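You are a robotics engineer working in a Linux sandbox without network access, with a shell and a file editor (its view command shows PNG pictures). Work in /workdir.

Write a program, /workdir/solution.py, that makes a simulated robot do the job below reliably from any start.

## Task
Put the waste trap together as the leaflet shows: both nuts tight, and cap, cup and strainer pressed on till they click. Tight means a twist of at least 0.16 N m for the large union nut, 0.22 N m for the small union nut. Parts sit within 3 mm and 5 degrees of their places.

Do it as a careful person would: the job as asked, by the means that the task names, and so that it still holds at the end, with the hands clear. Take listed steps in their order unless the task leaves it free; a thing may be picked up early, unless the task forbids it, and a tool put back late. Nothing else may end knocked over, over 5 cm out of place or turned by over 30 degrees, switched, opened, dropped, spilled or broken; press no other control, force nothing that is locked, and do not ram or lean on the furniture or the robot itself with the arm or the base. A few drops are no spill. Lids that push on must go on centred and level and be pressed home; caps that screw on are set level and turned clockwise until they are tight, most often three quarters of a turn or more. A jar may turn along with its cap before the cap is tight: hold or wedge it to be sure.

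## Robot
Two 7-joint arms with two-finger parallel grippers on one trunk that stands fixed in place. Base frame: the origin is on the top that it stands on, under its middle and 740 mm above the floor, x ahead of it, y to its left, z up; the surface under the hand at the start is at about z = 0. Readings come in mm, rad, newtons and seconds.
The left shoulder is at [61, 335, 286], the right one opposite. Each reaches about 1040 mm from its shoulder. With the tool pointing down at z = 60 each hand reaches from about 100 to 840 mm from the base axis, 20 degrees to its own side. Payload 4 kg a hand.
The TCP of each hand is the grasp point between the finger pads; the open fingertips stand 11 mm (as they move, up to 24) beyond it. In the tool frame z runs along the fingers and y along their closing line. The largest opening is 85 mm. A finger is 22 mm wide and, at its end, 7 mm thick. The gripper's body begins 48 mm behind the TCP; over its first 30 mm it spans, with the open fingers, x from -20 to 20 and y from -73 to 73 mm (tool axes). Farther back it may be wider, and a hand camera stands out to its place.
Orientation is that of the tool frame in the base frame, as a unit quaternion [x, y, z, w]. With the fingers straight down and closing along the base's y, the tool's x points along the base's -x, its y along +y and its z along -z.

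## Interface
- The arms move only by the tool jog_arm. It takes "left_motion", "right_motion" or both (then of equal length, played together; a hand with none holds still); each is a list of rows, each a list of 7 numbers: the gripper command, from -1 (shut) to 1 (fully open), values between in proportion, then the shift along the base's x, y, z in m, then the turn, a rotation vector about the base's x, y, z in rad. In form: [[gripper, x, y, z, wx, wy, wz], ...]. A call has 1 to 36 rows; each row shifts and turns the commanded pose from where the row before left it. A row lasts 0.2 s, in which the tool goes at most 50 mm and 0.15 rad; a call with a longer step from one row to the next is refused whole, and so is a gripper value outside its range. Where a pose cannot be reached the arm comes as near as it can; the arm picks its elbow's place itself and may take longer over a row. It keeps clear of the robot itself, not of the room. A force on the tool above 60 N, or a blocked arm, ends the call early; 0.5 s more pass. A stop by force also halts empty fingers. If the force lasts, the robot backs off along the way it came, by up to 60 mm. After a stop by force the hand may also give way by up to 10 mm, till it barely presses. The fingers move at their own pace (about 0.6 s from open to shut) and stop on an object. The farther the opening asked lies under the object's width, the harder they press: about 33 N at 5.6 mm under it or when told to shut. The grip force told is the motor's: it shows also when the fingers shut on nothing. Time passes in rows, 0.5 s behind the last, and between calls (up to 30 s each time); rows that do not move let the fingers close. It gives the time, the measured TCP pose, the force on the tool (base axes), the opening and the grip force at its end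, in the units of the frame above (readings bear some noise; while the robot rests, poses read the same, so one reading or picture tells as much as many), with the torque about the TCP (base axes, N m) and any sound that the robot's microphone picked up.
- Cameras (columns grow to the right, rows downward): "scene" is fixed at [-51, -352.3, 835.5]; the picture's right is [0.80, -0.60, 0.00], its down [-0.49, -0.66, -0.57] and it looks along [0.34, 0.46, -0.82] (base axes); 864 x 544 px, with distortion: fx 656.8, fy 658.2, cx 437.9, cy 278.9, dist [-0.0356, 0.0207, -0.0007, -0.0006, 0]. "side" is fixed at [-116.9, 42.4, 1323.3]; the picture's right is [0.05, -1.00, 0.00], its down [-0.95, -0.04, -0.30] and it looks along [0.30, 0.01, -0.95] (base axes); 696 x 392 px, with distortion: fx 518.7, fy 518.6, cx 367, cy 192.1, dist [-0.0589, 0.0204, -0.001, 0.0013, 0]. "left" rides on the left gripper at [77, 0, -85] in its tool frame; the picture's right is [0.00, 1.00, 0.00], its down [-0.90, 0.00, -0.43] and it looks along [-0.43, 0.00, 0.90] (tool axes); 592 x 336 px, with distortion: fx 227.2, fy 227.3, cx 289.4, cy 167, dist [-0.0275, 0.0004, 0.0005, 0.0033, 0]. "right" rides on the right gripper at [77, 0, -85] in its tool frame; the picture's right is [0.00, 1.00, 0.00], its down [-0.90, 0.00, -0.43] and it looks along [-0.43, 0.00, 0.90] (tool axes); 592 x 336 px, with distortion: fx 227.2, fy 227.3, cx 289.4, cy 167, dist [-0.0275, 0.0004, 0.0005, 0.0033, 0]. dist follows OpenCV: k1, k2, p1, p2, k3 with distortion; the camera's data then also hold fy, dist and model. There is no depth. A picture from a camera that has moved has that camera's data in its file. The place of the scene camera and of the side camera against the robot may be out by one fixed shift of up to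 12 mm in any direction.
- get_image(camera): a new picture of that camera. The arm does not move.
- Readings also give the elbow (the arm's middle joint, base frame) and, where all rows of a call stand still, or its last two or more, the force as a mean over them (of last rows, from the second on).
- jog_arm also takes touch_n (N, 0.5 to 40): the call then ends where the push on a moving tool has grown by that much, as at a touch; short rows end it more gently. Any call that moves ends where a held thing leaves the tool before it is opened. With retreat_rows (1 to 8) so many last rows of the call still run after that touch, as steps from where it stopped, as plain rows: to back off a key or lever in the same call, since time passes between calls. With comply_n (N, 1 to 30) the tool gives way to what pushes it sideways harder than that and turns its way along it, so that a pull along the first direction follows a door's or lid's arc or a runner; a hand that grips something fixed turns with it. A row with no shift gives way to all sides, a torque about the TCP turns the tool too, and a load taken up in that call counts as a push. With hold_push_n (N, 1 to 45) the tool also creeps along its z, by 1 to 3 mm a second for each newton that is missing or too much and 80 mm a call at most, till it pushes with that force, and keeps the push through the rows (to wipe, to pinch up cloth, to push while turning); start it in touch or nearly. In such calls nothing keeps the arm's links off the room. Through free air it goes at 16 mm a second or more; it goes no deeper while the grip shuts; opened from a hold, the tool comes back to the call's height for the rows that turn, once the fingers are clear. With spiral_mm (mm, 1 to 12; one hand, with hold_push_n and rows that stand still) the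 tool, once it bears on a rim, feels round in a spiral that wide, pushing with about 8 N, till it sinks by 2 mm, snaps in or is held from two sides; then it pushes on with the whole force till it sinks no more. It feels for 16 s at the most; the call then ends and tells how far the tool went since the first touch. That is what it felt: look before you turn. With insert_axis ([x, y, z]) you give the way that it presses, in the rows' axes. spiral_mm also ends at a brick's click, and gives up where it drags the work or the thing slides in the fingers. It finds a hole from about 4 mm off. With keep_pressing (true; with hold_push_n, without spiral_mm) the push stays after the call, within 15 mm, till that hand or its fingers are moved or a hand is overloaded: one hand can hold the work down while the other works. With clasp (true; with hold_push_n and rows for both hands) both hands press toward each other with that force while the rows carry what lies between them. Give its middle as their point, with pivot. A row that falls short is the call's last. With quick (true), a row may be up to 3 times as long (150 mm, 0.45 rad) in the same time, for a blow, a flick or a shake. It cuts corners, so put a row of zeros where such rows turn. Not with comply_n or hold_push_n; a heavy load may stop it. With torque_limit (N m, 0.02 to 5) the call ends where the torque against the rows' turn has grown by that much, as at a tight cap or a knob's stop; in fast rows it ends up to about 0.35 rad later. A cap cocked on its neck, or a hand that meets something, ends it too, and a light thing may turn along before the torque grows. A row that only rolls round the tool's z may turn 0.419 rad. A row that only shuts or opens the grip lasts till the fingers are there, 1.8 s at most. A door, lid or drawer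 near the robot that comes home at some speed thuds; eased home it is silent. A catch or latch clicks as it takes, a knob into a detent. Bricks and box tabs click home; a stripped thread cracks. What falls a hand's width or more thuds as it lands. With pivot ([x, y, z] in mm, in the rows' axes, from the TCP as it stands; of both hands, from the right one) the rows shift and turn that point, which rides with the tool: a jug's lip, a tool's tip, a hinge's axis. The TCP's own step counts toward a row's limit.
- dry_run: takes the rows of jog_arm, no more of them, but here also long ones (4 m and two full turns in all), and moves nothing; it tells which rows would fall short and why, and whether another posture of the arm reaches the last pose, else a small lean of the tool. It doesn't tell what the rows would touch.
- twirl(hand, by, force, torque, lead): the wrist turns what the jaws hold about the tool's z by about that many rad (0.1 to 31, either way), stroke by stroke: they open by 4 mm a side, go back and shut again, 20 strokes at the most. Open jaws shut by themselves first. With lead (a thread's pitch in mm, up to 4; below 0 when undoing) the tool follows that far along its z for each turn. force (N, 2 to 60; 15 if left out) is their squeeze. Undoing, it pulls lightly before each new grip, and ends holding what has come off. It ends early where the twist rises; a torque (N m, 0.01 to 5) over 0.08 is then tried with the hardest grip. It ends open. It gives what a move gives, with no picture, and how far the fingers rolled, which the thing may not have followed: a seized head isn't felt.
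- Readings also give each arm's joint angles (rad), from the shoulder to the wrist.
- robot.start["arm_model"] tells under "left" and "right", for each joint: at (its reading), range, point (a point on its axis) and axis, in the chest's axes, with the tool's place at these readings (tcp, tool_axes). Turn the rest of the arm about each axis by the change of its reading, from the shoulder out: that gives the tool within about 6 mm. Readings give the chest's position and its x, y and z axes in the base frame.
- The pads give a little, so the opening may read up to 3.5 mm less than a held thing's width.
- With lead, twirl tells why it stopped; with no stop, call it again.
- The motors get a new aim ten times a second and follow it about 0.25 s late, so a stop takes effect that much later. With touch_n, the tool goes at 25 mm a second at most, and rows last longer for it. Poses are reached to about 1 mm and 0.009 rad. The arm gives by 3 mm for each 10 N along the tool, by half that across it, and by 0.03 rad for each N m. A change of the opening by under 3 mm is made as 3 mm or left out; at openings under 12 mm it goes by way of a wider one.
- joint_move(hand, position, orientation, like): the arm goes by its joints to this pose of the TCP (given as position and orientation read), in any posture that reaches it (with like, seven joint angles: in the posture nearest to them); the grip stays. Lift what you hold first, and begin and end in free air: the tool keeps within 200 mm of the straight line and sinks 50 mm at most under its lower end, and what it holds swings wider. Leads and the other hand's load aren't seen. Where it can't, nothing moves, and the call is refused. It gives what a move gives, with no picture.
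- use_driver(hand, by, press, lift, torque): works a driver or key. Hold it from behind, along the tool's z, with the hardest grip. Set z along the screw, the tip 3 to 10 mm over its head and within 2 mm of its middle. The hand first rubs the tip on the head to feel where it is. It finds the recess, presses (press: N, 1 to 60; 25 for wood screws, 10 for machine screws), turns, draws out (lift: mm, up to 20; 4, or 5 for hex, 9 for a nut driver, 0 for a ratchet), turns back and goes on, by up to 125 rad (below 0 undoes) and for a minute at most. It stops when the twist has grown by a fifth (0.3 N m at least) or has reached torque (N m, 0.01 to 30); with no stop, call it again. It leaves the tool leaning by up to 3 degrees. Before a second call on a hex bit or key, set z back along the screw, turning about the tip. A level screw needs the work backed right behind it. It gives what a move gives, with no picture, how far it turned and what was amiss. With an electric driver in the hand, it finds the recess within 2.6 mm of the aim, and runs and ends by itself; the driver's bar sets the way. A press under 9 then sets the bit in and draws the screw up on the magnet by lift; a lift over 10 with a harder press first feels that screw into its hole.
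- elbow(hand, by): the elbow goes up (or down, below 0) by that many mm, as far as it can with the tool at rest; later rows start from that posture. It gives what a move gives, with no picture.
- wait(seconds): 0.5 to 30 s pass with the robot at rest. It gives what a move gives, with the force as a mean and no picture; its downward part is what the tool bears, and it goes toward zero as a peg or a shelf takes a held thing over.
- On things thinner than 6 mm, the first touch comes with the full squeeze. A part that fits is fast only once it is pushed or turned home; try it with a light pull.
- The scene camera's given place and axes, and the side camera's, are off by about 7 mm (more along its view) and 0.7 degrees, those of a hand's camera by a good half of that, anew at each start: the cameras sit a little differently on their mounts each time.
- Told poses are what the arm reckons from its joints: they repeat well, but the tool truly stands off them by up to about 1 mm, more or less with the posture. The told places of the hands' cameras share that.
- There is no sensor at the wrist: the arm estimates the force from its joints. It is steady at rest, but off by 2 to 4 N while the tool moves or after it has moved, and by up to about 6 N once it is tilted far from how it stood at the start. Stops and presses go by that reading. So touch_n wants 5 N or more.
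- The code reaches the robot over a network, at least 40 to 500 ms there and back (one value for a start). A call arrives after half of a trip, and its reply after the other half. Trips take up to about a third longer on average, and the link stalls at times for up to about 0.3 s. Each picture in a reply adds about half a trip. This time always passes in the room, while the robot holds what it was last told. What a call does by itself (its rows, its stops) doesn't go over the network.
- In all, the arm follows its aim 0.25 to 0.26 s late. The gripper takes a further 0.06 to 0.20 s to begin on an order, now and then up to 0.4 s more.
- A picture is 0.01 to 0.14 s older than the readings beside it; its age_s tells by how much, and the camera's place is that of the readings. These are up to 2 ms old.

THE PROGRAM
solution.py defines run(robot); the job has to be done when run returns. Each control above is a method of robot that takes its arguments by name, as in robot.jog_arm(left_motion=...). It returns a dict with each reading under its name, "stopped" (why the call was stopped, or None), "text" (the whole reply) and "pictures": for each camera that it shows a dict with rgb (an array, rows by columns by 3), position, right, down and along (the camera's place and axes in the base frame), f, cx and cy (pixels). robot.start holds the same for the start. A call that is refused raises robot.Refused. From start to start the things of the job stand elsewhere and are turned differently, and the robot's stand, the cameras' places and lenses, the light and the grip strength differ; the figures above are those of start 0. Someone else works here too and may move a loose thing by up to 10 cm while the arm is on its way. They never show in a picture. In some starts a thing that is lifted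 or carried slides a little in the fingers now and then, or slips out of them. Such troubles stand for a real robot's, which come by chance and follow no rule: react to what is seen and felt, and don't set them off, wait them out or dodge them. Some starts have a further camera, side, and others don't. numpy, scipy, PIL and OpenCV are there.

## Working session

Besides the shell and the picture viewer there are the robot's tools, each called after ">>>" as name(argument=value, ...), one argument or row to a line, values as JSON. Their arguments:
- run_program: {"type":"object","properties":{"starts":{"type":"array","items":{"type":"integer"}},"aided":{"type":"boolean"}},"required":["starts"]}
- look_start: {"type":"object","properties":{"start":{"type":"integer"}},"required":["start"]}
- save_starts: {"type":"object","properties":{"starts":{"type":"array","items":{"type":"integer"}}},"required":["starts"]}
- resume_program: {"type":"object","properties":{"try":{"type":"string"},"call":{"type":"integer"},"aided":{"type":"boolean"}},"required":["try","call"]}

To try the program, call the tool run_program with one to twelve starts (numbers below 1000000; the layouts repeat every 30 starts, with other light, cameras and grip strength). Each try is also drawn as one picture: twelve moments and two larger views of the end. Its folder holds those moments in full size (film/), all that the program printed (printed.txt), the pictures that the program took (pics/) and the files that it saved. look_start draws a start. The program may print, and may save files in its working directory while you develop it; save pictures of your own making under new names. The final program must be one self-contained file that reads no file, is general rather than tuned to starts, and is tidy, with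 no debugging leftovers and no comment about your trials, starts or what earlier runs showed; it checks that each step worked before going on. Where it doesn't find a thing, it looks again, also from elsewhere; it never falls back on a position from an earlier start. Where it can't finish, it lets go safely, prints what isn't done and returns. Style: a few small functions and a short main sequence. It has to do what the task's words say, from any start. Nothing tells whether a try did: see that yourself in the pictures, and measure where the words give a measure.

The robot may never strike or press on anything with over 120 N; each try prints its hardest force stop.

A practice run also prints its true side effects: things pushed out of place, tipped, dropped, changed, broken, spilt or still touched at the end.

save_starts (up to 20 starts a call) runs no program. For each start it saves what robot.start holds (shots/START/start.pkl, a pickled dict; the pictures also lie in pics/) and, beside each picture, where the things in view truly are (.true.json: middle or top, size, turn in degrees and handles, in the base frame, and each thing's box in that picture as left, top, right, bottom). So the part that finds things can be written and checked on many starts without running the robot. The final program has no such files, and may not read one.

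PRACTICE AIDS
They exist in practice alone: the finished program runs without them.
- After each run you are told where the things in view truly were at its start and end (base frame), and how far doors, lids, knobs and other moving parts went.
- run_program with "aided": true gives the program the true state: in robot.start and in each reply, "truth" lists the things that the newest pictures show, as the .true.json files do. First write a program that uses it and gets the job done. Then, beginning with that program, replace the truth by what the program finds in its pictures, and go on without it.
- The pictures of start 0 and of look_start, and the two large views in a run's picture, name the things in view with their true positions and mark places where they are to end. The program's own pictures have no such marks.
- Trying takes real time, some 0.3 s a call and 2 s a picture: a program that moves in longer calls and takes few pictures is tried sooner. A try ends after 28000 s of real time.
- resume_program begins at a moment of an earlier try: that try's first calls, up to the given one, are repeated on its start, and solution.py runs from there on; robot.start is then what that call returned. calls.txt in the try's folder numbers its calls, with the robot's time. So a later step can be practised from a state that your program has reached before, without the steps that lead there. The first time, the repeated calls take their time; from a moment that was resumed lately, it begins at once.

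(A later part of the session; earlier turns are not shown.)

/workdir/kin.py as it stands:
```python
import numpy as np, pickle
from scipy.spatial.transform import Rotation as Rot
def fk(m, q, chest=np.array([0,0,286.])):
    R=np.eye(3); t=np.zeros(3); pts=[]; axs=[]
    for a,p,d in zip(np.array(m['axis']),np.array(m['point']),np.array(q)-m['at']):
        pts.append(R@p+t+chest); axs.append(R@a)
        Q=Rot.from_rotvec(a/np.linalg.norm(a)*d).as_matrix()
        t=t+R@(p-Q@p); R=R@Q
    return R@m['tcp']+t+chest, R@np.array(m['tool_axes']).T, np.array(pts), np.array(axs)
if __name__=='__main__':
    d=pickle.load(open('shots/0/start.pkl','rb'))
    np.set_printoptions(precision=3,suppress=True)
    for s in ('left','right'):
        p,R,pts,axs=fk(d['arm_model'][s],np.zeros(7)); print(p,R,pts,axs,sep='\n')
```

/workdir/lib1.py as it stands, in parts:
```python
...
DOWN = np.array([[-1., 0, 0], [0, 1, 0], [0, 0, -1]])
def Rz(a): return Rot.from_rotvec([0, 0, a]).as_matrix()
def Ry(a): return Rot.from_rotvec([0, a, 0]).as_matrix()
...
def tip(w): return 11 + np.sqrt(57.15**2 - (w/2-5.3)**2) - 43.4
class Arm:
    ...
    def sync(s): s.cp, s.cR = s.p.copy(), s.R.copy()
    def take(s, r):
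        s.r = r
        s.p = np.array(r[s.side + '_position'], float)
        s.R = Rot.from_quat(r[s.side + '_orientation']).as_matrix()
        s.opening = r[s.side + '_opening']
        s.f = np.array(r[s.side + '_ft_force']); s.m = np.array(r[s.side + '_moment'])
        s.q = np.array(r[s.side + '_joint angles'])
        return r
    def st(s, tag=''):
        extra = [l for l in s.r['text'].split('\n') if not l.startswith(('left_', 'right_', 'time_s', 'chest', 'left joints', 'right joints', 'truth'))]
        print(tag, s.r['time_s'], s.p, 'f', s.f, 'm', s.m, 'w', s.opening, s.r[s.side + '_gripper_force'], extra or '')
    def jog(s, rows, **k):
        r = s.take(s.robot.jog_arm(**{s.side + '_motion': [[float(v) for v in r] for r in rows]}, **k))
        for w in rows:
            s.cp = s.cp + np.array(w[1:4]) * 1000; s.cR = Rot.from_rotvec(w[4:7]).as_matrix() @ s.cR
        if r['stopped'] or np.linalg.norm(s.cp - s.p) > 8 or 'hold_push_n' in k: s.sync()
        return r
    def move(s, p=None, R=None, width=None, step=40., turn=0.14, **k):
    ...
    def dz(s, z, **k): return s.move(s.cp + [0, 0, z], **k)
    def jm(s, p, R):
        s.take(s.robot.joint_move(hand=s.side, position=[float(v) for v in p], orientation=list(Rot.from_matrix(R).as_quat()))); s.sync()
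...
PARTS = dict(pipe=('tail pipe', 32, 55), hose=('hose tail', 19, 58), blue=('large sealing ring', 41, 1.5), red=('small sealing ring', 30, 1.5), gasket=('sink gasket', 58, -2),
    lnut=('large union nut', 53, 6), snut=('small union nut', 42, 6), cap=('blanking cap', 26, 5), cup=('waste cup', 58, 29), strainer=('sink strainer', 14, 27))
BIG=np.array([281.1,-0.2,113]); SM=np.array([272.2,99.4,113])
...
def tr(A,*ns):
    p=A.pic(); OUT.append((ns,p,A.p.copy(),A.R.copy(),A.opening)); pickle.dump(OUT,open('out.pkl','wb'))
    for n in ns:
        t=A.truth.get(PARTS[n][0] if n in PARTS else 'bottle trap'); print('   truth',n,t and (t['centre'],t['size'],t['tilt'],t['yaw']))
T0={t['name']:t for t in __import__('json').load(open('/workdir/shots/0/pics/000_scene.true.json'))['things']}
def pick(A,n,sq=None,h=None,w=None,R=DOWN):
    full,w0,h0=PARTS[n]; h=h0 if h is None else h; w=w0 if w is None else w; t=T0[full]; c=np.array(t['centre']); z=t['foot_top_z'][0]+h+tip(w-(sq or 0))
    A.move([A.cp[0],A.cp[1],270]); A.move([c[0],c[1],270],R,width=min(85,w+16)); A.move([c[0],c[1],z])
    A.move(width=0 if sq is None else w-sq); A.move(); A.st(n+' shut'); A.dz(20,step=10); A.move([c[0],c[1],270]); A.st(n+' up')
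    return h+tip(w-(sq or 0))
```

>>> resume_program(
  try="014_start30",
  call=184,
  aided=true,
)

```text
start 30: the program ran to its end; ended at 262 s after 5 calls; force stops 0; side effects: none; picture: runs/015_start30/film.png
truly, at the start (base frame, mm): bottle trap middle [276.0, 46.0, 61.0], turned 95.0 degrees; tail pipe middle [408.0, 142.0, 51.0], turned 115.0 degrees; hose tail middle [438.0, 7.0, 39.0], turned -130.0 degrees; large sealing ring middle [290.0, 240.0, 13.0], turned -90.0 degrees; small sealing ring middle [402.0, -148.0, 13.0], turned -175.0 degrees; sink gasket middle [255.0, 315.0, 19.0], turned -90.0 degrees; large union nut middle [215.0, 240.0, 22.0], turned -90.0 degrees; small union nut middle [167.0, -90.0, 22.0], turned -18.0 degrees; blanking cap middle [251.0, -172.0, 17.0], turned 20.0 degrees; waste cup middle [401.0, 358.0, 32.0], turned 136.0 degrees; sink strainer middle [318.0, -174.0, 27.0], turned -174.0 degrees; waste trap leaflet middle [565.0, 80.0, 133.0], turned -90.0 degrees; green work board middle [295.0, 80.0, 12.0], turned -90.0 degrees
truly, at the end (base frame, mm): bottle trap middle [276.0, 45.0, 61.0], turned 95.0 degrees; tail pipe middle [282.0, 0.0, 131.0], turned 115.0 degrees; hose tail middle [273.0, 99.0, 127.0], turned -130.0 degrees; small sealing ring middle [273.0, 99.0, 118.0], turned -177.0 degrees; sink gasket middle [255.0, 315.0, 19.0], turned -90.0 degrees; large union nut middle [281.0, 0.0, 113.0], turned -89.0 degrees; small union nut middle [167.0, -90.0, 22.0], turned -18.0 degrees; blanking cap middle [251.0, -172.0, 17.0], turned 20.0 degrees; waste cup middle [401.0, 358.0, 32.0], turned 136.0 degrees; sink strainer middle [318.0, -174.0, 27.0], turned -174.0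 degrees; green work board middle [295.0, 80.0, 12.0], turned -90.0 degrees; waste trap leaflet middle [565.0, 80.0, 133.0], turned -90.0 degrees
0 235.3 [281.5  -0.1 131.4] f [-0.7  0.5 -1.6] m [ 0.08 -0.18  0.04] w 66.0 0.0 ['fingers rolled: 6.301', 'strokes: 4']
[ 1.34  0.47  0.5   1.94 -0.3   0.81 -1.75] ['stopped', 'time_s', 'left_position', 'left_orientation', 'left_ft_force', 'left_mean force', 'left_moment', 'left_opening', 'left_gripper_force', 'left_joint angles', 'left_elbow', 'right_position', 'right_orientation', 'right_ft_force', 'right_mean force', 'right_moment', 'right_opening', 'right_gripper_force', 'right_joint angles', 'right_elbow', 'chest position', 'chest axes', 'fingers rolled', 'strokes', 'pictures']
   truth lnut ([281.0, 0.0, 114.0], [53.0, 53.0, 27.0], 0, 28.0)
   truth trap ([276.0, 45.0, 61.0], [200.0, 122.0, 105.0], 0, 95.0)
1 260.9 [280.5  -0.  131. ] f [-1.3  0.1 -1. ] m [-0.03 -0.41  0.13] w 66.8 0.0 ['fingers rolled: 1.972', 'strokes: 4', 'stopped: the twist at the wrist rose to the torque asked for']
[ 1.21  0.45  0.32  1.94 -0.2   0.79 -0.86] 
   truth lnut ([281.0, 0.0, 113.0], [53.0, 53.0, 27.0], 0, -89.0)
   truth trap ([276.0, 45.0, 61.0], [200.0, 122.0, 105.0], 0, 95.0)
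   truth lnut ([281.0, 0.0, 113.0], [53.0, 53.0, 27.0], 0, -89.0)
   truth trap ([276.0, 45.0, 61.0], [200.0, 122.0, 105.0], 0, 95.0)
   truth pipe ([282.0, 0.0, 131.0], [32.0, 32.0, 85.0], 0, 115.0)
```

```bash
cd /workdir; cat > solution.py <<'EOF'
import sys, os
sys.path.insert(0,'/workdir')
from lib1 import *
def run(robot):
    A=Arm(robot,'right'); A.grip=-1
    for tq in (0.3,0.4,0.5,0.7,1.0,1.4):
        r=A.take(robot.twirl(hand='right',by=1.5,force=15,torque=tq,lead=2.5)); A.st(tq)
        tr(A,'lnut','trap')
EOF
tail -3 runs/015_start30/calls.txt; ls runs/015_start30
```

```text
187 260.9 s twirl
188 261.1 s get_image
189 261.5 s get_image
calls.txt
film
film.png
out.pkl
pics
printed.txt
solution.py
```

>>> resume_program(
  try="015_start30",
  call=189,
  aided=true,
)

```text
start 30: the program ran to its end; ended at 332 s after 12 calls; force stops 0; side effects: none; picture: runs/016_start30/film.png
truly, at the start (base frame, mm): bottle trap middle [276.0, 46.0, 61.0], turned 95.0 degrees; tail pipe middle [408.0, 142.0, 51.0], turned 115.0 degrees; hose tail middle [438.0, 7.0, 39.0], turned -130.0 degrees; large sealing ring middle [290.0, 240.0, 13.0], turned -90.0 degrees; small sealing ring middle [402.0, -148.0, 13.0], turned -175.0 degrees; sink gasket middle [255.0, 315.0, 19.0], turned -90.0 degrees; large union nut middle [215.0, 240.0, 22.0], turned -90.0 degrees; small union nut middle [167.0, -90.0, 22.0], turned -18.0 degrees; blanking cap middle [251.0, -172.0, 17.0], turned 20.0 degrees; waste cup middle [401.0, 358.0, 32.0], turned 136.0 degrees; sink strainer middle [318.0, -174.0, 27.0], turned -174.0 degrees; waste trap leaflet middle [565.0, 80.0, 133.0], turned -90.0 degrees; green work board middle [295.0, 80.0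, 12.0], turned -90.0 degrees
truly, at the end (base frame, mm): bottle trap middle [318.0, 21.0, 61.0], turned 23.0 degrees; tail pipe middle [277.0, 2.0, 131.0], turned 44.0 degrees; hose tail middle [368.0, 42.0, 127.0], turned 159.0 degrees; small sealing ring middle [368.0, 42.0, 118.0], turned 113.0 degrees; sink gasket middle [257.0, 314.0, 19.0], turned -90.0 degrees; large union nut middle [277.0, 2.0, 113.0], turned -162.0 degrees; small union nut middle [167.0, -90.0, 22.0], turned -18.0 degrees; blanking cap middle [251.0, -173.0, 17.0], turned 19.0 degrees; waste cup middle [403.0, 357.0, 32.0], turned 135.0 degrees; sink strainer middle [318.0, -175.0, 27.0], turned -174.0 degrees; green work board middle [296.0, 79.0, 12.0], turned -90.0 degrees; waste trap leaflet middle [565.0, 80.0, 133.0], turned -90.0 degrees
0.3 273.2 [280.1   0.2 131.3] f [ 0.4 -1.1 -1.3] m [ 0.21 -0.02  0.11] w 66.4 0.1 ['fingers rolled: 0.035', 'strokes: 2', 'stopped: the twist at the wrist rose to the torque asked for']
   truth lnut ([281.0, 0.0, 113.0], [53.0, 53.0, 27.0], 0, -90.0)
   truth trap ([276.0, 45.0, 61.0], [200.0, 122.0, 105.0], 0, 95.0)
0.4 285.3 [279.1   0.6 131.3] f [-0.1  0.3 -1.5] m [ 0.05 -0.07  0.09] w 65.2 0.0 ['fingers rolled: 0.017', 'strokes: 2', 'stopped: the twist at the wrist rose to the torque asked for']
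   truth lnut ([280.0, 0.0, 113.0], [53.0, 53.0, 27.0], 0, -92.0)
   truth trap ([277.0, 45.0, 61.0], [200.0, 122.0, 105.0], 0, 92.0)
0.5 297.5 [279.4   0.3 131.2] f [-1.2  0.5 -2.4] m [ 0.14 -0.19  0.11] w 65.6 0.1 ['fingers rolled: 0.035', 'strokes: 2', 'stopped: the twist at the wrist rose to the torque asked for']
   truth lnut ([278.0, 0.0, 113.0], [53.0, 53.0, 27.0], 0, -94.0)
   truth trap ([279.0, 45.0, 61.0], [200.0, 122.0, 105.0], 0, 88.0)
0.7 309.6 [278.6  -0.3 130.9] f [-1.2  0.6 -1.6] m [-0.06 -0.33 -0.16] w 65.6 0.1 ['fingers rolled: 0.035', 'strokes: 2', 'stopped: the twist at the wrist rose to the torque asked for']
   truth lnut ([276.0, 1.0, 113.0], [53.0, 53.0, 27.0], 0, -100.0)
   truth trap ([280.0, 46.0, 61.0], [200.0, 122.0, 105.0], 0, 84.0)
1.0 322.3 [277.9  -0.8 131.3] f [ 1.1 -0.5 -1.8] m [ 0.14  0.05 -0.02] w 66.4 0.2 ['fingers rolled: 0.122', 'strokes: 2', 'stopped: the twist at the wrist rose to the torque asked for']
   truth lnut ([276.0, 1.0, 113.0], [53.0, 53.0, 27.0], 0, -101.0)
   truth trap ([280.0, 46.0, 61.0], [200.0, 122.0, 105.0], 0, 84.0)
1.4 331.6 [275.7   1.2 131.5] f [-0.4  0.6 -1. ] m [0.19 0.06 0.02] w 65.2 0.1 ['fingers rolled: 1.501', 'strokes: 2']
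   truth lnut ([277.0, 2.0, 113.0], [53.0, 53.0, 27.0], 0, -162.0)
   truth trap ([318.0, 21.0, 61.0], [200.0, 122.0, 105.0], 0, 23.0)
```

```bash
cd /workdir; cat > solution.py <<'EOF'
import sys, os
sys.path.insert(0,'/workdir')
from lib1 import *
SM=np.array([272.7,99.1,113])
def run(robot):
    A=Arm(robot,'right'); A.move(width=70); A.dz(90)
    n,S,top='snut',SM,166
    d=pick(A,n,None,h=10); A.move(S+[0,0,d+100]); A.move([S[0],S[1],top+d+4]); tr(A,n)
    A.move([S[0],S[1],113+d-15],touch_n=8); A.st(); print('bottom',A.p[2]-d-113); tr(A,n,'trap')
    print(A.q)
    for i in range(12):
        r=A.jog([[-1,0,0,0,0,0,-0.4]]*2,hold_push_n=6,torque_limit=0.5); A.st(i)
        if r['stopped'] or abs(A.q[6])>2.2: break
    tr(A,n,'trap')
    r=A.take(robot.twirl(hand='right',by=12,force=15,torque=0.35,lead=2.5)); A.st('twirl'); A.sync()
    tr(A,n,'trap')
    A.move(width=70); A.dz(90); A.move(R=Rz(1.5)@A.cR) if False else 0
    A.jm(A.p,DOWN)
    n='cap'
    d=pick(A,n,None,h=6); A.move(S+[0,0,d+100]); A.move([S[0],S[1],top+d+4]); tr(A,n)
    for i in range(30):
        A.dz(-1); print(round(A.p[2]-d-top,1),A.f,end=' | ')
        if 'sound' in A.r['text'] or 'click' in A.r['text']: A.st('SOUND'); print({k:v for k,v in A.r.items() if 'sound' in k})
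        if A.f[2]>30: break
    print(); tr(A,n,'trap'); A.move(width=50); A.dz(50); tr(A,n,'hose')
EOF
```

```text
(no output)
```

>>> resume_program(
  try="015_start30",
  call=189,
  aided=true,
)

```text
start 30: the program ran to its end; ended at 362 s after 65 calls; force stops 0; side effects: none; picture: runs/017_start30/film.png
truly, at the start (base frame, mm): bottle trap middle [276.0, 46.0, 61.0], turned 95.0 degrees; tail pipe middle [408.0, 142.0, 51.0], turned 115.0 degrees; hose tail middle [438.0, 7.0, 39.0], turned -130.0 degrees; large sealing ring middle [290.0, 240.0, 13.0], turned -90.0 degrees; small sealing ring middle [402.0, -148.0, 13.0], turned -175.0 degrees; sink gasket middle [255.0, 315.0, 19.0], turned -90.0 degrees; large union nut middle [215.0, 240.0, 22.0], turned -90.0 degrees; small union nut middle [167.0, -90.0, 22.0], turned -18.0 degrees; blanking cap middle [251.0, -172.0, 17.0], turned 20.0 degrees; waste cup middle [401.0, 358.0, 32.0], turned 136.0 degrees; sink strainer middle [318.0, -174.0, 27.0], turned -174.0 degrees; waste trap leaflet middle [565.0, 80.0, 133.0], turned -90.0 degrees; green work board middle [295.0, 80.0, 12.0], turned -90.0 degrees
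truly, at the end (base frame, mm): bottle trap middle [276.0, 45.0, 61.0], turned 95.0 degrees; tail pipe middle [282.0, 0.0, 131.0], turned 115.0 degrees; hose tail middle [273.0, 99.0, 127.0], turned -130.0 degrees; small sealing ring middle [273.0, 99.0, 118.0], turned -176.0 degrees; sink gasket middle [255.0, 315.0, 19.0], turned -90.0 degrees; large union nut middle [281.0, 0.0, 113.0], turned -89.0 degrees; small union nut middle [167.0, -88.0, 22.0], turned -17.0 degrees; blanking cap middle [273.0, 100.0, 160.0], turned 19.0 degrees; waste cup middle [401.0, 358.0, 32.0], turned 136.0 degrees; sink strainer middle [319.0, -174.0, 27.0], turned -174.0 degrees; green work board middle [295.0, 80.0, 12.0], turned -90.0 degrees; waste trap leaflet middle [565.0, 80.0, 133.0], turned -90.0 degrees
up 280.2 [169.2 -88.  270. ] f [-1.1 -0.2 -2.4] m [ 0.03 -0.22  0.  ] w 42.0 41.3 
   truth snut ([167.0, -88.0, 251.0], [42.0, 42.0, 27.0], 0, -18.0)
 283.6 [168.6 -87.8 269.8] f [-1.5 -0.2 -2.3] m [ 0.15 -0.27 -0.16] w 42.0 41.7 ["right hand out of reach, approached as far as the arm can: row 1 (row 1: the arm would meet the robot's body; short by 36.0 mm and 0.0 rad)"]
bottom 124.24881711919207
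   truth snut ([167.0, -88.0, 251.0], [42.0, 42.0, 27.0], 0, -18.0)
   truth trap ([276.0, 45.0, 61.0], [200.0, 122.0, 105.0], 0, 95.0)
[ 2.33  0.84  2.19  2.07 -0.65  1.64 -3.06]
0 285.2 [168.6 -87.8 269.8] f [-1.4 -0.2 -2.3] m [ 0.14 -0.27 -0.17] w 42.0 41.9 ["right hand out of reach, approached as far as the arm can: row 1 (row 1: the arm would meet the robot's body; short by 0.0 mm and 0.401 rad)"]
   truth snut ([167.0, -88.0, 251.0], [42.0, 42.0, 27.0], 0, -18.0)
   truth trap ([276.0, 45.0, 61.0], [200.0, 122.0, 105.0], 0, 95.0)
twirl 303.3 [168.3 -87.9 267.1] f [-0.1 -1.2 -0.7] m [ 0.3  -0.08 -0.02] w 0.0 31.9 ['heard: thud', 'fingers rolled: 0.0', 'strokes: 0', 'stopped: the grip shut on nothing']
   truth snut ([167.0, -88.0, 22.0], [42.0, 42.0, 27.0], 0, -17.0)
   truth trap ([276.0, 45.0, 61.0], [200.0, 122.0, 105.0], 0, 95.0)
cap shut 322.1 [ 251.2 -172.2   38.4] f [-0.4  0.5 -1.5] m [-0.03  0.07  0.03] w 26.0 41.6 
cap up 325.3 [ 250.4 -172.2  269.5] f [ 0.5 -0.7 -1.8] m [ 0.06  0.05 -0.14] w 26.0 42.5 
   truth cap ([272.0, 99.0, 179.0], [26.0, 26.0, 18.0], 0, 19.0)
3.4 [-0.8 -0.4 -0.9] | 2.4 [-0.3  0.  -1.2] | 1.3 [-0.7 -0.3 -1.1] | 0.4 [-0.8 -0.6 -0.9] | -0.9 [-1.1 -0.5 -0.8] | -1.6 [-1.  -0.3 -0.4] | -3.0 [-0.8 -0.6 -0.3] | -3.0 [-0.8 -0.5 -0.3] | -4.1 [-1.  -0.3 -0.3] | -5.3 [-0.3 -0.4  0.2] | -6.6 [-0.4 -0.9  0. ] | -7.8 [-0.8 -0.6 -0.3] | -8.7 [-0.6 -1.  -0.5] | -9.7 [-0.5 -1.   0.1] | -11.1 [-0.5 -1.1  0.1] | -11.8 [-0.8 -0.8  0.4] | -13.1 [-0.4  0.  -0.1] | -13.0 [-0.3 -0.1 -0.3] | -13.6 [-1.1 -0.6  2.6] | -13.7 [-1.3 -1.1  4.5] | -13.8 [-1.5 -1.5  6.4] | -13.8 [-2.3 -1.   8. ] | -13.9 [-0.9 -1.4  9.5] | -14.9 [-2.1 -0.9  9.4] | -14.9 [-3.  -2.4 11.8] | -14.9 [-3.3 -2.9 13.6] | -14.9 [-3.6 -3.5 15.5] | -14.9 [-3.8 -4.  17.2] | -14.9 [-4.  -4.5 19.1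] | -14.9 [-4.3 -5.1 21. ] | 
   truth cap ([273.0, 100.0, 160.0], [26.0, 26.0, 18.0], 0, 19.0)
   truth trap ([276.0, 45.0, 61.0], [200.0, 122.0, 105.0], 0, 95.0)
   truth cap ([273.0, 100.0, 160.0], [26.0, 26.0, 18.0], 0, 19.0)
   truth hose ([273.0, 99.0, 127.0], [21.0, 21.0, 78.0], 0, -130.0)
```

```bash
cd /workdir; python3 kin.py; python3 -c "
import pickle
d=pickle.load(open('shots/0/start.pkl','rb'))
print(d.keys()); print(d['arm_model']['left']); print(d['text'])
for s in range(0,30,3):
    d=pickle.load(open(f'shots/{s}/start.pkl','rb')); print(s,d['left_joint angles'],d['right_joint angles'],d['left_position'],d['right_position'],d['chest position'])
"; grep -n "" runs/017_start30/calls.txt | sed -n '188,260p' | tr '\n' ' '
```

```text
[  59.995  328.645 1330.728]
[[-1. -0.  0.]
 [ 0. -1. -0.]
 [ 0. -0.  1.]]
[[  60.     330.     157.7  ]
 [  59.973  335.337  286.   ]
 [  60.032  341.747  496.386]
 [  59.936  335.348  706.806]
 [  59.939  328.954  915.269]
 [  60.019  328.78  1021.229]
 [  60.015  328.643 1188.628]]
[[ 0.  0. -1.]
 [ 0.  1.  0.]
 [ 0.  0.  1.]
 [ 0.  1.  0.]
 [ 0. -0.  1.]
 [ 0.  1.  0.]
 [ 0. -0.  1.]]
[  59.806 -328.643 1330.564]
[[-1. -0. -0.]
 [ 0. -1.  0.]
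 [-0.  0.  1.]]
[[  60.    -330.     157.7  ]
 [  60.013 -335.345  286.   ]
 [  59.994 -341.773  496.415]
 [  60.008 -335.334  706.784]
 [  59.999 -329.032  915.211]
 [  59.97  -328.828 1021.064]
 [  59.854 -328.655 1188.464]]
[[ 0.  0.  1.]
 [-0.  1.  0.]
 [-0. -0. -1.]
 [-0.  1. -0.]
 [ 0. -0. -1.]
 [ 0.  1. -0.]
 [ 0. -0. -1.]]
dict_keys(['stopped', 'text', 'time_s', 'left_position', 'left_orientation', 'left_ft_force', 'left_moment', 'left_opening', 'left_gripper_force', 'left_joint angles', 'left_elbow', 'right_position', 'right_orientation', 'right_ft_force', 'right_moment', 'right_opening', 'right_gripper_force', 'right_joint angles', 'right_elbow', 'chest position', 'chest axes', 'pictures', 'arm_model'])
{'at': [0.23195, 0.35971, -0.41836, 1.39609, 0.14556, 1.41581, 2.49198], 'range': [[-3.05433, 3.05433], [-2.19911, 2.19911], [-3.05433, 3.05433], [0.03491, 2.53073], [-3.05433, 3.05433], [-2.04204, 2.04204], [-3.05433, 3.05433]], 'point': [[60.0, 330.0, -128.3], [61.2, 335.2, 0.0], [134.8, 324.4, 196.9], [203.1, 302.3, 394.8], [363.5, 172.7, 363.6], [446.8, 109.3, 347.2], [446.8, 109.2, 179.8]], 'axis': [[0.0, 0.0, -1.0], [0.2299, 0.9732, 0.0], [0.3426, -0.0809, 0.936], [0.5802, 0.8018, -0.143], [0.7872, -0.5971, -0.1541], [0.6044, 0.7967, 0.0003], [0.0003, 0.0001, -1.0]], 'slides': [False, False, False, False, False, False, False], 'tcp': [446.8, 109.2, 37.7], 'tool_axes': [[-1.0, -0.0007, -0.0003], [-0.0007, 1.0, 0.0001], [0.0003, 0.0001, -1.0]]}
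time_s: 0.0
left_position: [446.8, 109.3, 323.6]
left_orientation: [-0.001, 1.0, 0.0, 0.0]
left_ft_force: [0.0, 0.0, 0.0]
left_moment: [0.0, 0.0, 0.0]
left_opening: 85.0
left_gripper_force: 0.0
left_joint angles: [0.232, 0.36, -0.419, 1.396, 0.145, 1.415, 2.492]
left_elbow: [203.1, 302.0, 680.9]
right_position: [422.1, -183.3, 378.4]
right_orientation: [0.0, 1.0, 0.0, 0.0]
right_ft_force: [0.0, 0.0, 0.0]
right_moment: [0.0, 0.0, 0.0]
right_opening: 85.0
right_gripper_force: 0.1
right_joint angles: [-0.307, 0.3, -0.955, 1.403, 0.243, 1.56, 2.513]
right_elbow: [172.1, -374.0, 688.9]
chest position: [-0.1, -0.0, 286.0]
chest axes: [[1.0, 0.0004, 0.0], [-0.0004, 1.0, 0.0], [0.0, 0.0, 1.0]]
0 [0.232, 0.36, -0.419, 1.396, 0.145, 1.415, 2.492] [-0.307, 0.3, -0.955, 1.403, 0.243, 1.56, 2.513] [446.8, 109.3, 323.6] [422.1, -183.3, 378.4] [-0.1, -0.0, 286.0]
3 [0.314, 0.171, -0.394, 1.494, 0.068, 1.489, 2.433] [-0.681, 0.323, -1.33, 1.503, 0.312, 1.559, 2.501] [361.7, 105.8, 365.7] [401.3, -225.0, 375.8] [0.0, 0.1, 285.8]
6 [-0.571, 0.476, -1.19, 1.367, 0.442, 1.585, 2.569] [-0.044, 0.33, -0.705, 1.414, 0.213, 1.477, 2.487] [474.5, 264.9, 359.7] [436.1, -146.4, 347.2] [0.1, 0.0, 285.7]
9 [-0.016, 0.251, -0.553, 1.471, 0.131, 1.456, 2.604] [0.188, 0.377, -0.501, 1.388, 0.18, 1.424, 2.459] [426.4, 172.0, 349.5] [446.9, -105.8, 323.8] [-0.0, -0.1, 285.7]
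12 [0.386, 0.644, -0.297, 1.047, 0.176, 1.473, 2.499] [2.037, -0.682, 1.323, 1.667, 0.66, 1.649, 2.421] [541.4, 48.1, 284.8] [418.5, -347.4, 335.8] [-0.1, 0.2, 285.6]
15 [0.567, 0.759, -0.188, 0.709, 0.129, 1.681, 2.45] [0.197, 0.213, 0.759, 1.669, -0.15, 1.319, -2.553] [542.5, -25.1, 317.9] [409.7, -482.2, 307.9] [0.1, 0.1, 285.9]
18 [-0.017, 0.199, -0.482, 1.464, 0.093, 1.501, 2.679] [-0.522, 0.391, -1.244, 1.574, 0.374, 1.443, 2.395] [417.7, 191.7, 367.5] [414.6, -198.5, 330.3] [0.0, 0.0, 285.9]
21 [0.246, 0.379, -0.426, 1.393, 0.155, 1.403, 2.471] [2.073, -0.55, 1.264, 1.765, 0.522, 1.56, 2.278] [448.7, 100.7, 316.7] [372.0, -270.2, 338.3] [-0.1, 0.2, 286.0]
24 [0.288, 0.037, -0.257, 1.644, 0.009, 1.461, 2.597] [0.044, 0.372, -0.658, 1.421, 0.227, 1.426, 2.438] [338.8, 163.8, 362.4] [442.8, -124.0, 325.7] [0.1, 0.2, 285.7]
27 [0.421, 0.192, -0.293, 1.522, 0.056, 1.435, 2.424] [-0.209, 0.279, -0.82, 1.415, 0.202, 1.532, 2.546] [364.7, 93.4, 347.3] [423.6, -177.8, 371.8] [0.1, 0.0, 285.8]
188:188 261.1 s get_image 189:189 261.5 s get_image 190:190 263.1 s jog_arm 191:191 264.7 s jog_arm 192:192 265.9 s jog_arm 193:193 272.2 s jog_arm 194:194 274.3 s jog_arm 195:195 276.1 s jog_arm 196:196 277.1 s jog_arm 197:197 278.2 s jog_arm 198:198 280.2 s jog_arm 199:199 281.2 s jog_arm 200:200 282.2 s jog_arm 201:201 282.4 s get_image 202:202 283.6 s jog_arm 203:203 283.8 s get_image 204:204 285.2 s jog_arm 205:205 285.5 s get_image 206:206 303.3 s twirl 207:207 303.6 s get_image 208:208 305.3 s jog_arm 209:209 306.7 s jog_arm 210:210 314.2 s joint_move 211:211 315.6 s jog_arm 212:212 317.0 s jog_arm 213:213 319.3 s jog_arm 214:214 321.2 s jog_arm 215:215 322.1 s jog_arm 216:216 323.3 s jog_arm 217:217 325.3 s jog_arm 218:218 327.4 s jog_arm 219:219 328.6 s jog_arm 220:220 328.8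 s get_image 221:221 329.9 s jog_arm 222:222 330.9 s jog_arm 223:223 331.9 s jog_arm 224:224 332.8 s jog_arm 225:225 333.7 s jog_arm 226:226 334.8 s jog_arm 227:227 335.7 s jog_arm 228:228 336.7 s jog_arm 229:229 337.7 s jog_arm 230:230 338.7 s jog_arm 231:231 339.7 s jog_arm 232:232 340.6 s jog_arm 233:233 341.6 s jog_arm 234:234 342.5 s jog_arm 235:235 343.5 s jog_arm 236:236 344.4 s jog_arm 237:237 345.4 s jog_arm 238:238 346.3 s jog_arm 239:239 347.3 s jog_arm 240:240 348.3 s jog_arm 241:241 349.2 s jog_arm 242:242 350.1 s jog_arm 243:243 351.1 s jog_arm 244:244 352.0 s jog_arm 245:245 353.0 s jog_arm 246:246 353.9 s jog_arm 247:247 354.9 s jog_arm 248:248 355.8 s jog_arm 249:249 356.8 s jog_arm 250:250 357.7 s jog_arm 251:251 357.9 s get_image 252:252 359.8 s jog_arm 253:253 361.1 s jog_arm 254:254 361.4 s get_image 
```

```bash
cd /workdir; cat > lib2.py <<'EOF'
from lib1 import *
import lib1
LIM=np.array([3.05,2.19,3.05,2.53,3.05,2.04,3.05])
def unit(v): return np.asarray(v,float)/np.linalg.norm(v)
def wrap(a): return (a+np.pi)%(2*np.pi)-np.pi
def ik(side,p,R):
    s=1 if side=='left' else -1
    w=p-309.4*R[:,2]-[60,335*s,286]; d=np.linalg.norm(w)
    c=(d*d-420.8**2-314.4**2)/(2*420.8*314.4)
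    q4=np.arccos(np.clip(c,-1,1)); a=np.arctan2(w[1],w[0])
    q2=np.arctan2(np.hypot(w[0],w[1]),w[2])-np.arctan2(314.4*np.sin(q4),420.8+314.4*np.cos(q4))
    e=Rot.from_matrix((Rz(a)@Ry(q2+q4)).T@R@np.diag([-1,-1,1.])).as_euler('ZYZ')
    return np.array([-s*a,q2,0,q4,s*e[0],e[1],s*e[2]])
class Arm(lib1.Arm):
    def glide(s,p,R,width=None):
        if width is not None: s.grip=float(np.clip(width/42.5-1,-1,1))
        p=np.asarray(p,float); sg=1 if s.side=='left' else -1
        a=ik(s.side,s.cp,s.cR)[6]; a=s.q[6]+wrap(a-s.q[6]); b=ik(s.side,p,R)[6]
        ax=np.cross(s.cR[:,2],R[:,2]); sw=ax/max(np.linalg.norm(ax),1e-9)*np.arctan2(np.linalg.norm(ax),s.cR[:,2]@R[:,2])
        for n in range(1,200):
            P=[];Q=[]
            for t in np.linspace(0,1,n+1):
                x=s.cp+t*(p-s.cp); M=Rot.from_rotvec(sw*t).as_matrix()@s.cR
                M=M@Rz(sg*(a+t*(b-a)-ik(s.side,x,M)[6])); P.append(x);Q.append(M)
            rows=[[s.grip,*((P[i+1]-P[i])/1000),*Rot.from_matrix(Q[i+1]@Q[i].T).as_rotvec()] for i in range(n)]
            r=np.array(rows)
            if np.linalg.norm(r[:,1:4],axis=1).max()<0.045 and np.linalg.norm(r[:,4:],axis=1).max()<0.145 and n>abs(b-a)/0.3: break
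        for i in range(0,n,36): s.jog(rows[i:i+36])
        if 'reach' in s.r['text'] or s.r['stopped']: s.st('GLIDE')
    def heard(s):
        return s.r.get('heard') or [l for l in s.r['text'].split('\n') if 'heard' in l]
def pick(A,n,sq=None,h=None,w=None,R=DOWN):
    full,w0,h0=PARTS[n]; h=h0 if h is None else h; w=w0 if w is None else w; t=T0[full]; c=np.array(t['centre']); z=t['foot_top_z'][0]+h+tip(w-(sq or 0))
    A.move([A.cp[0],A.cp[1],290]); A.glide([c[0],c[1],290],R,width=min(85,w+16)); print(A.q,ik(A.side,A.cp,A.cR)); A.move([c[0],c[1],z])
    A.move(width=0 if sq is None else w-sq); A.move(); A.st(n+' shut'); A.dz(20,step=10); A.move([c[0],c[1],290]); A.st(n+' up'); print(A.q,ik(A.side,A.cp,A.cR))
    return h+tip(w-(sq or 0))
def press(A,ref,step=1,fmax=30,n=40):
    for i in range(n):
        A.dz(-step); print(round(A.p[2]-ref,1),A.f[2],A.heard() or '',end=' | ')
        if A.f[2]>fmax: break
    print()
EOF
python3 -c "
from lib2 import *
print(ik('left',np.array([446.8,109.3,323.6]),DOWN), ik('right',np.array([446.9,-105.8,323.8]),DOWN), ik('right',np.array([281,0,135.]),DOWN))"
cat > solution.py <<'EOF'
import sys, os
sys.path.insert(0,'/workdir')
from lib2 import *
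SM=np.array([272.7,99.1,113]); BIG=np.array([281.4,0,113])
def run(robot):
    A=Arm(robot,'right'); A.move(width=70); A.dz(90)
    n,S,top='snut',SM,166
    d=pick(A,n,None,h=10); A.glide(S+[0,0,d+130],DOWN); A.move([S[0],S[1],top+d+4]); tr(A,n)
    A.move([S[0],S[1],113+d-15],touch_n=8); A.st(); print('bottom',A.p[2]-d-113); tr(A,n,'trap')
    print(A.q)
    for i in range(12):
        r=A.jog([[-1,0,0,0,0,0,-0.4]]*2,hold_push_n=6,torque_limit=0.5); A.st(i)
        if r['stopped'] or A.q[6]<-2.0: break
    tr(A,n,'trap')
    r=A.take(robot.twirl(hand='right',by=12,force=15,torque=0.35,lead=2.5)); A.st('twirl'); A.sync()
    tr(A,n,'trap')
    A.move(width=70); A.dz(90)
    n='cap'
    d=pick(A,n,None,h=6); A.glide(S+[0,0,d+130],DOWN); A.move([S[0],S[1],top+d+4]); tr(A,n)
    A.dz(-12,touch_n=6); press(A,d+top,1,26)
    tr(A,n,'trap'); A.move(width=50); A.dz(50); tr(A,n,'hose')
EOF
```

```text
[0.53 0.33 0.   1.4  0.   1.41 2.61] [ 0.53  0.34  0.    1.39 -0.    1.41  2.61] [ 0.99  0.44  0.    1.92 -0.    0.79  2.15]
```

>>> resume_program(
  try="015_start30",
  call=189,
  aided=true,
)

```text
start 30: the program ran to its end; ended at 400 s after 63 calls; force stops 0; side effects: none; picture: runs/018_start30/film.png
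truly, at the start (base frame, mm): bottle trap middle [276.0, 46.0, 61.0], turned 95.0 degrees; tail pipe middle [408.0, 142.0, 51.0], turned 115.0 degrees; hose tail middle [438.0, 7.0, 39.0], turned -130.0 degrees; large sealing ring middle [290.0, 240.0, 13.0], turned -90.0 degrees; small sealing ring middle [402.0, -148.0, 13.0], turned -175.0 degrees; sink gasket middle [255.0, 315.0, 19.0], turned -90.0 degrees; large union nut middle [215.0, 240.0, 22.0], turned -90.0 degrees; small union nut middle [167.0, -90.0, 22.0], turned -18.0 degrees; blanking cap middle [251.0, -172.0, 17.0], turned 20.0 degrees; waste cup middle [401.0, 358.0, 32.0], turned 136.0 degrees; sink strainer middle [318.0, -174.0, 27.0], turned -174.0 degrees; waste trap leaflet middle [565.0, 80.0, 133.0], turned -90.0 degrees; green work board middle [295.0, 80.0, 12.0], turned -90.0 degrees
truly, at the end (base frame, mm): bottle trap middle [277.0, 45.0, 61.0], turned 95.0 degrees; tail pipe middle [282.0, 0.0, 131.0], turned 115.0 degrees; hose tail middle [273.0, 99.0, 127.0], turned -132.0 degrees; small sealing ring middle [274.0, 99.0, 117.0], turned -177.0 degrees; sink gasket middle [256.0, 315.0, 19.0], turned -90.0 degrees; large union nut middle [282.0, 0.0, 113.0], turned -89.0 degrees; small union nut middle [273.0, 100.0, 112.0], turned -26.0 degrees; blanking cap middle [273.0, 100.0, 160.0], turned 20.0 degrees; waste cup middle [401.0, 358.0, 32.0], turned 136.0 degrees; sink strainer middle [319.0, -174.0, 27.0], turned -174.0 degrees; green work board middle [296.0, 80.0, 12.0], turned -90.0 degrees; waste trap leaflet middle [565.0, 80.0, 133.0], turned -90.0 degrees
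.98 -0.    1.23  1.98]
   truth snut ([273.0, 100.0, 184.0], [42.0, 42.0, 27.0], 0, -18.0)
 286.9 [273.3  99.8 137.7] f [0.  0.1 0.8] m [ 0.06 -0.08  0.23] w 41.6 41.6 ["stopped in row 2 (right hand): the force on the tool changed by as much as was asked; the commanded pose now lies on the row's line, as far along as the tool got"]
bottom -7.851182880807954
   truth snut ([273.0, 100.0, 118.0], [42.0, 42.0, 27.0], 0, -18.0)
   truth trap ([276.0, 45.0, 61.0], [200.0, 122.0, 105.0], 0, 95.0)
[ 1.18  0.58  0.11  1.65 -0.07  0.92  2.1 ]
0 289.2 [273.3  99.2 137.2] f [-1.4 -1.4  5.7] m [ 0.06 -0.23  0.32] w 41.6 41.5 
1 291.2 [272.6  99.1 137.3] f [-3.  -3.4  5.5] m [ 0.18 -0.2   0.11] w 41.6 42.2 
2 293.2 [271.8  99.4 136.6] f [-2.6 -1.7  3.6] m [ 0.14 -0.05  0.17] w 41.6 41.3 
3 295.2 [271.7 100.  136.3] f [-4.2 -1.9  6.3] m [-0.1  -0.31  0.03] w 41.6 42.0 
4 297.1 [272.1 100.5 135.9] f [-4.1 -0.5  6.8] m [-0.02 -0.15  0.2 ] w 41.6 41.0 
5 299.2 [273.1 100.6 135.7] f [-3.  -0.8  4.5] m [-0.09 -0.43  0.1 ] w 41.6 41.6 
   truth snut ([273.0, 100.0, 116.0], [42.0, 42.0, 27.0], 0, 68.0)
   truth trap ([277.0, 45.0, 61.0], [200.0, 122.0, 105.0], 0, 95.0)
twirl 351.7 [272.9 100.5 132.4] f [-0.3 -0.1 -2. ] m [ 0.06 -0.12  0.06] w 62.0 0.1 ['fingers rolled: 7.662', 'strokes: 5', 'stopped: the twist at the wrist rose to the torque asked for']
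   truth snut ([273.0, 100.0, 112.0], [42.0, 42.0, 27.0], 0, -26.0)
   truth trap ([277.0, 45.0, 61.0], [200.0, 122.0, 105.0], 0, 95.0)
[ 0.7  -0.12  0.01  2.03 -0.    1.23  2.46] [ 0.71 -0.11  0.    2.02 -0.    1.23  2.44]
cap shut 365.8 [ 250.7 -172.1   37.8] f [-0.6 -0.3 -0.8] m [ 0.14 -0.11  0.17] w 26.0 42.0 
cap up 368.9 [ 250.1 -171.5  289.4] f [ 0.4 -0.4 -1.5] m [ 0.15 -0.14 -0.06] w 26.0 41.6 
[ 0.76 -0.12  0.07  2.03  0.01  1.23  2.44] [ 0.71 -0.11  0.    2.02 -0.    1.23  2.44]
   truth cap ([273.0, 99.0, 180.0], [26.0, 26.0, 18.0], 1, 20.0)
-9.1 -0.9  | -10.5 -1.0  | -11.4 -0.5  | -12.5 -0.4  | -13.6 -0.1  | -14.3 0.2  | -14.3 1.5  | -14.4 3.5  | -14.4 5.4  | -14.5 7.2  | -14.6 8.8  | -14.6 9.0  | -15.4 9.0 snap | -15.4 10.1  | -15.4 11.8  | -15.4 13.7  | -15.4 15.7  | -15.4 17.4  | -15.4 19.2  | -15.4 21.0  | -15.4 23.1  | -15.5 24.5  | -15.5 26.4  | 
   truth cap ([273.0, 100.0, 160.0], [26.0, 26.0, 18.0], 0, 20.0)
   truth trap ([277.0, 45.0, 61.0], [200.0, 122.0, 105.0], 0, 95.0)
   truth cap ([273.0, 100.0, 160.0], [26.0, 26.0, 18.0], 0, 20.0)
   truth hose ([273.0, 99.0, 127.0], [21.0, 21.0, 78.0], 0, -132.0)
```

```bash
cd /workdir; head -c 3500 runs/018_start30/printed.txt
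```

```text
[ 1.13 -0.08 -0.01  1.99 -0.    1.23  2.  ] [ 1.16 -0.07  0.    1.98 -0.    1.23  1.98]
snut shut 276.4 [168.1 -89.3  40.9] f [ 0.4  0.2 -2. ] m [ 0.01 -0.01 -0.04] w 41.6 41.1 
snut up 279.6 [168.1 -89.5 290.4] f [ 0.2 -0.5 -1.4] m [ 0.09 -0.12  0.  ] w 41.6 41.5 
[ 1.2  -0.08  0.05  1.99  0.    1.23  1.99] [ 1.16 -0.07  0.    1.98 -0.    1.23  1.98]
   truth snut ([273.0, 100.0, 184.0], [42.0, 42.0, 27.0], 0, -18.0)
 286.9 [273.3  99.8 137.7] f [0.  0.1 0.8] m [ 0.06 -0.08  0.23] w 41.6 41.6 ["stopped in row 2 (right hand): the force on the tool changed by as much as was asked; the commanded pose now lies on the row's line, as far along as the tool got"]
bottom -7.851182880807954
   truth snut ([273.0, 100.0, 118.0], [42.0, 42.0, 27.0], 0, -18.0)
   truth trap ([276.0, 45.0, 61.0], [200.0, 122.0, 105.0], 0, 95.0)
[ 1.18  0.58  0.11  1.65 -0.07  0.92  2.1 ]
0 289.2 [273.3  99.2 137.2] f [-1.4 -1.4  5.7] m [ 0.06 -0.23  0.32] w 41.6 41.5 
1 291.2 [272.6  99.1 137.3] f [-3.  -3.4  5.5] m [ 0.18 -0.2   0.11] w 41.6 42.2 
2 293.2 [271.8  99.4 136.6] f [-2.6 -1.7  3.6] m [ 0.14 -0.05  0.17] w 41.6 41.3 
3 295.2 [271.7 100.  136.3] f [-4.2 -1.9  6.3] m [-0.1  -0.31  0.03] w 41.6 42.0 
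4 297.1 [272.1 100.5 135.9] f [-4.1 -0.5  6.8] m [-0.02 -0.15  0.2 ] w 41.6 41.0 
5 299.2 [273.1 100.6 135.7] f [-3.  -0.8  4.5] m [-0.09 -0.43  0.1 ] w 41.6 41.6 
   truth snut ([273.0, 100.0, 116.0], [42.0, 42.0, 27.0], 0, 68.0)
   truth trap ([277.0, 45.0, 61.0], [200.0, 122.0, 105.0], 0, 95.0)
twirl 351.7 [272.9 100.5 132.4] f [-0.3 -0.1 -2. ] m [ 0.06 -0.12  0.06] w 62.0 0.1 ['fingers rolled: 7.662', 'strokes: 5', 'stopped: the twist at the wrist rose to the torque asked for']
   truth snut ([273.0, 100.0, 112.0], [42.0, 42.0, 27.0], 0, -26.0)
   truth trap ([277.0, 45.0, 61.0], [200.0, 122.0, 105.0], 0, 95.0)
[ 0.7  -0.12  0.01  2.03 -0.    1.23  2.46] [ 0.71 -0.11  0.    2.02 -0.    1.23  2.44]
cap shut 365.8 [ 250.7 -172.1   37.8] f [-0.6 -0.3 -0.8] m [ 0.14 -0.11  0.17] w 26.0 42.0 
cap up 368.9 [ 250.1 -171.5  289.4] f [ 0.4 -0.4 -1.5] m [ 0.15 -0.14 -0.06] w 26.0 41.6 
[ 0.76 -0.12  0.07  2.03  0.01  1.23  2.44] [ 0.71 -0.11  0.    2.02 -0.    1.23  2.44]
   truth cap ([273.0, 99.0, 180.0], [26.0, 26.0, 18.0], 1, 20.0)
-9.1 -0.9  | -10.5 -1.0  | -11.4 -0.5  | -12.5 -0.4  | -13.6 -0.1  | -14.3 0.2  | -14.3 1.5  | -14.4 3.5  | -14.4 5.4  | -14.5 7.2  | -14.6 8.8  | -14.6 9.0  | -15.4 9.0 snap | -15.4 10.1  | -15.4 11.8  | -15.4 13.7  | -15.4 15.7  | -15.4 17.4  | -15.4 19.2  | -15.4 21.0  | -15.4 23.1  | -15.5 24.5  | -15.5 26.4  | 
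   truth cap ([273.0, 100.0, 160.0], [26.0, 26.0, 18.0], 0, 20.0)
   truth trap ([277.0, 45.0, 61.0], [200.0, 122.0, 105.0], 0, 95.0)
   truth cap ([273.0, 100.0, 160.0], [26.0, 26.0, 18.0], 0, 20.0)
   truth hose ([273.0, 99.0, 127.0], [21.0, 21.0, 78.0], 0, -132.0)
```

```bash
cd /workdir; tail -1 runs/018_start30/calls.txt; cat > solution.py <<'EOF'
import sys, os
sys.path.insert(0,'/workdir')
from lib2 import *
SM=np.array([272.7,99.1,113]); BIG=np.array([281.7,0,113])
def run(robot):
    B=Arm(robot,'right'); B.dz(100); B.glide([430,-380,380],DOWN)
    A=Arm(robot,'left'); n='cup'; S=BIG; top=173
    d=pick(A,n,None,h=31); A.glide(S+[0,0,d+130],DOWN); A.move([S[0],S[1],top+d+4]); tr(A,n,'pipe')
    press(A,d+top,1.2,30,50)
    tr(A,n,'trap'); A.move(width=75); A.dz(50); tr(A,n,'pipe')
    A.dz(60); A.glide([450,400,380],DOWN)
    B.glide([255,315,300],DOWN,width=30)
    for z in (120,60):
      for yaw in (0,-1.3,-2.6):
        B.glide([255,315,z],Rz(yaw)@DOWN); tr(B,'gasket')
    B.glide([255,315,60],DOWN)
EOF
```

```text
252 400.1 s get_image
```

>>> resume_program(
  try="018_start30",
  call=252,
  aided=true,
)

```text
start 30: the program ran to its end; ended at 515 s after 55 calls; force stops 0; side effects: none; picture: runs/019_start30/film.png
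truly, at the start (base frame, mm): bottle trap middle [276.0, 46.0, 61.0], turned 95.0 degrees; tail pipe middle [408.0, 142.0, 51.0], turned 115.0 degrees; hose tail middle [438.0, 7.0, 39.0], turned -130.0 degrees; large sealing ring middle [290.0, 240.0, 13.0], turned -90.0 degrees; small sealing ring middle [402.0, -148.0, 13.0], turned -175.0 degrees; sink gasket middle [255.0, 315.0, 19.0], turned -90.0 degrees; large union nut middle [215.0, 240.0, 22.0], turned -90.0 degrees; small union nut middle [167.0, -90.0, 22.0], turned -18.0 degrees; blanking cap middle [251.0, -172.0, 17.0], turned 20.0 degrees; waste cup middle [401.0, 358.0, 32.0], turned 136.0 degrees; sink strainer middle [318.0, -174.0, 27.0], turned -174.0 degrees; waste trap leaflet middle [565.0, 80.0, 133.0], turned -90.0 degrees; green work board middle [295.0, 80.0, 12.0], turned -90.0 degrees
truly, at the end (base frame, mm): bottle trap middle [277.0, 45.0, 61.0], turned 95.0 degrees; tail pipe middle [282.0, 1.0, 131.0], turned 114.0 degrees; hose tail middle [273.0, 99.0, 127.0], turned -132.0 degrees; small sealing ring middle [274.0, 99.0, 117.0], turned -177.0 degrees; sink gasket middle [256.0, 315.0, 19.0], turned -90.0 degrees; large union nut middle [282.0, 0.0, 113.0], turned -89.0 degrees; small union nut middle [273.0, 100.0, 112.0], turned -26.0 degrees; blanking cap middle [273.0, 100.0, 160.0], turned 20.0 degrees; waste cup middle [281.0, -8.0, 189.0], turned 140.0 degrees; sink strainer middle [319.0, -174.0, 27.0], turned -174.0 degrees; green work board middle [296.0, 80.0, 12.0], turned -90.0 degrees; waste trap leaflet middle [565.0, 80.0, 133.0], turned -90.0 degrees
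[-0.09  0.11 -0.02  1.8   0.    1.23 -3.06] [-0.07  0.11  0.    1.8   0.    1.23 -3.07]
cup shut 430.1 [401.2 355.8  58.6] f [ 0.9 -0.4  1.3] m [ 0.12  0.2  -0.01] w 58.0 42.0 
cup up 433.2 [401.8 355.8 290.2] f [-0.7  0.2 -3.1] m [ 0.07  0.04 -0.15] w 58.0 41.8 
[ 0.32  0.11  0.45  1.81 -0.05  1.23 -3.  ] [-0.07  0.11  0.    1.8   0.    1.23 -3.07]
   truth cup ([281.0, -4.0, 202.0], [58.0, 58.0, 48.0], 0, 135.0)
   truth pipe ([282.0, 0.0, 131.0], [32.0, 32.0, 85.0], 0, 115.0)
3.2 0.6  | 2.2 0.8  | 1.0 1.4  | -0.0 1.7  | -0.0 4.4  | -0.0 6.8  | -0.1 8.8  | -0.1 12.8  | -0.1 14.8  | -0.2 17.0  | -0.2 18.8  | -0.4 20.4  | -0.8 22.4  | -1.3 23.9  | -1.8 25.2  | -1.9 27.6  | -2.2 29.5  | -2.4 31.0  | 
   truth cup ([281.0, -6.0, 196.0], [58.0, 58.0, 48.0], 3, 136.0)
   truth trap ([277.0, 45.0, 61.0], [200.0, 122.0, 105.0], 0, 95.0)
   truth cup ([281.0, -8.0, 189.0], [58.0, 58.0, 48.0], 22, 140.0)
   truth pipe ([282.0, 1.0, 131.0], [32.0, 32.0, 85.0], 0, 114.0)
GLIDE 490.9 [260.6 299.3 299.4] f [-0.8  0.1 -1.8] m [ 0.11 -0.11 -0.11] w 30.0 0.0 ['right hand out of reach, approached as far as the arm can: row 11 (row 11: joint 4 at its end (1 is at the shoulder); short by 3.0 mm and 0.017 rad)']
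   truth gasket ([256.0, 315.0, 19.0], [58.0, 58.0, 5.0], 0, -90.0)
   truth gasket ([256.0, 315.0, 19.0], [58.0, 58.0, 5.0], 0, -90.0)
   truth gasket ([256.0, 315.0, 19.0], [58.0, 58.0, 5.0], 0, -90.0)
   truth gasket ([256.0, 315.0, 19.0], [58.0, 58.0, 5.0], 0, -90.0)
   truth gasket ([256.0, 315.0, 19.0], [58.0, 58.0, 5.0], 0, -90.0)
   truth gasket ([256.0, 315.0, 19.0], [58.0, 58.0, 5.0], 0, -90.0)
```

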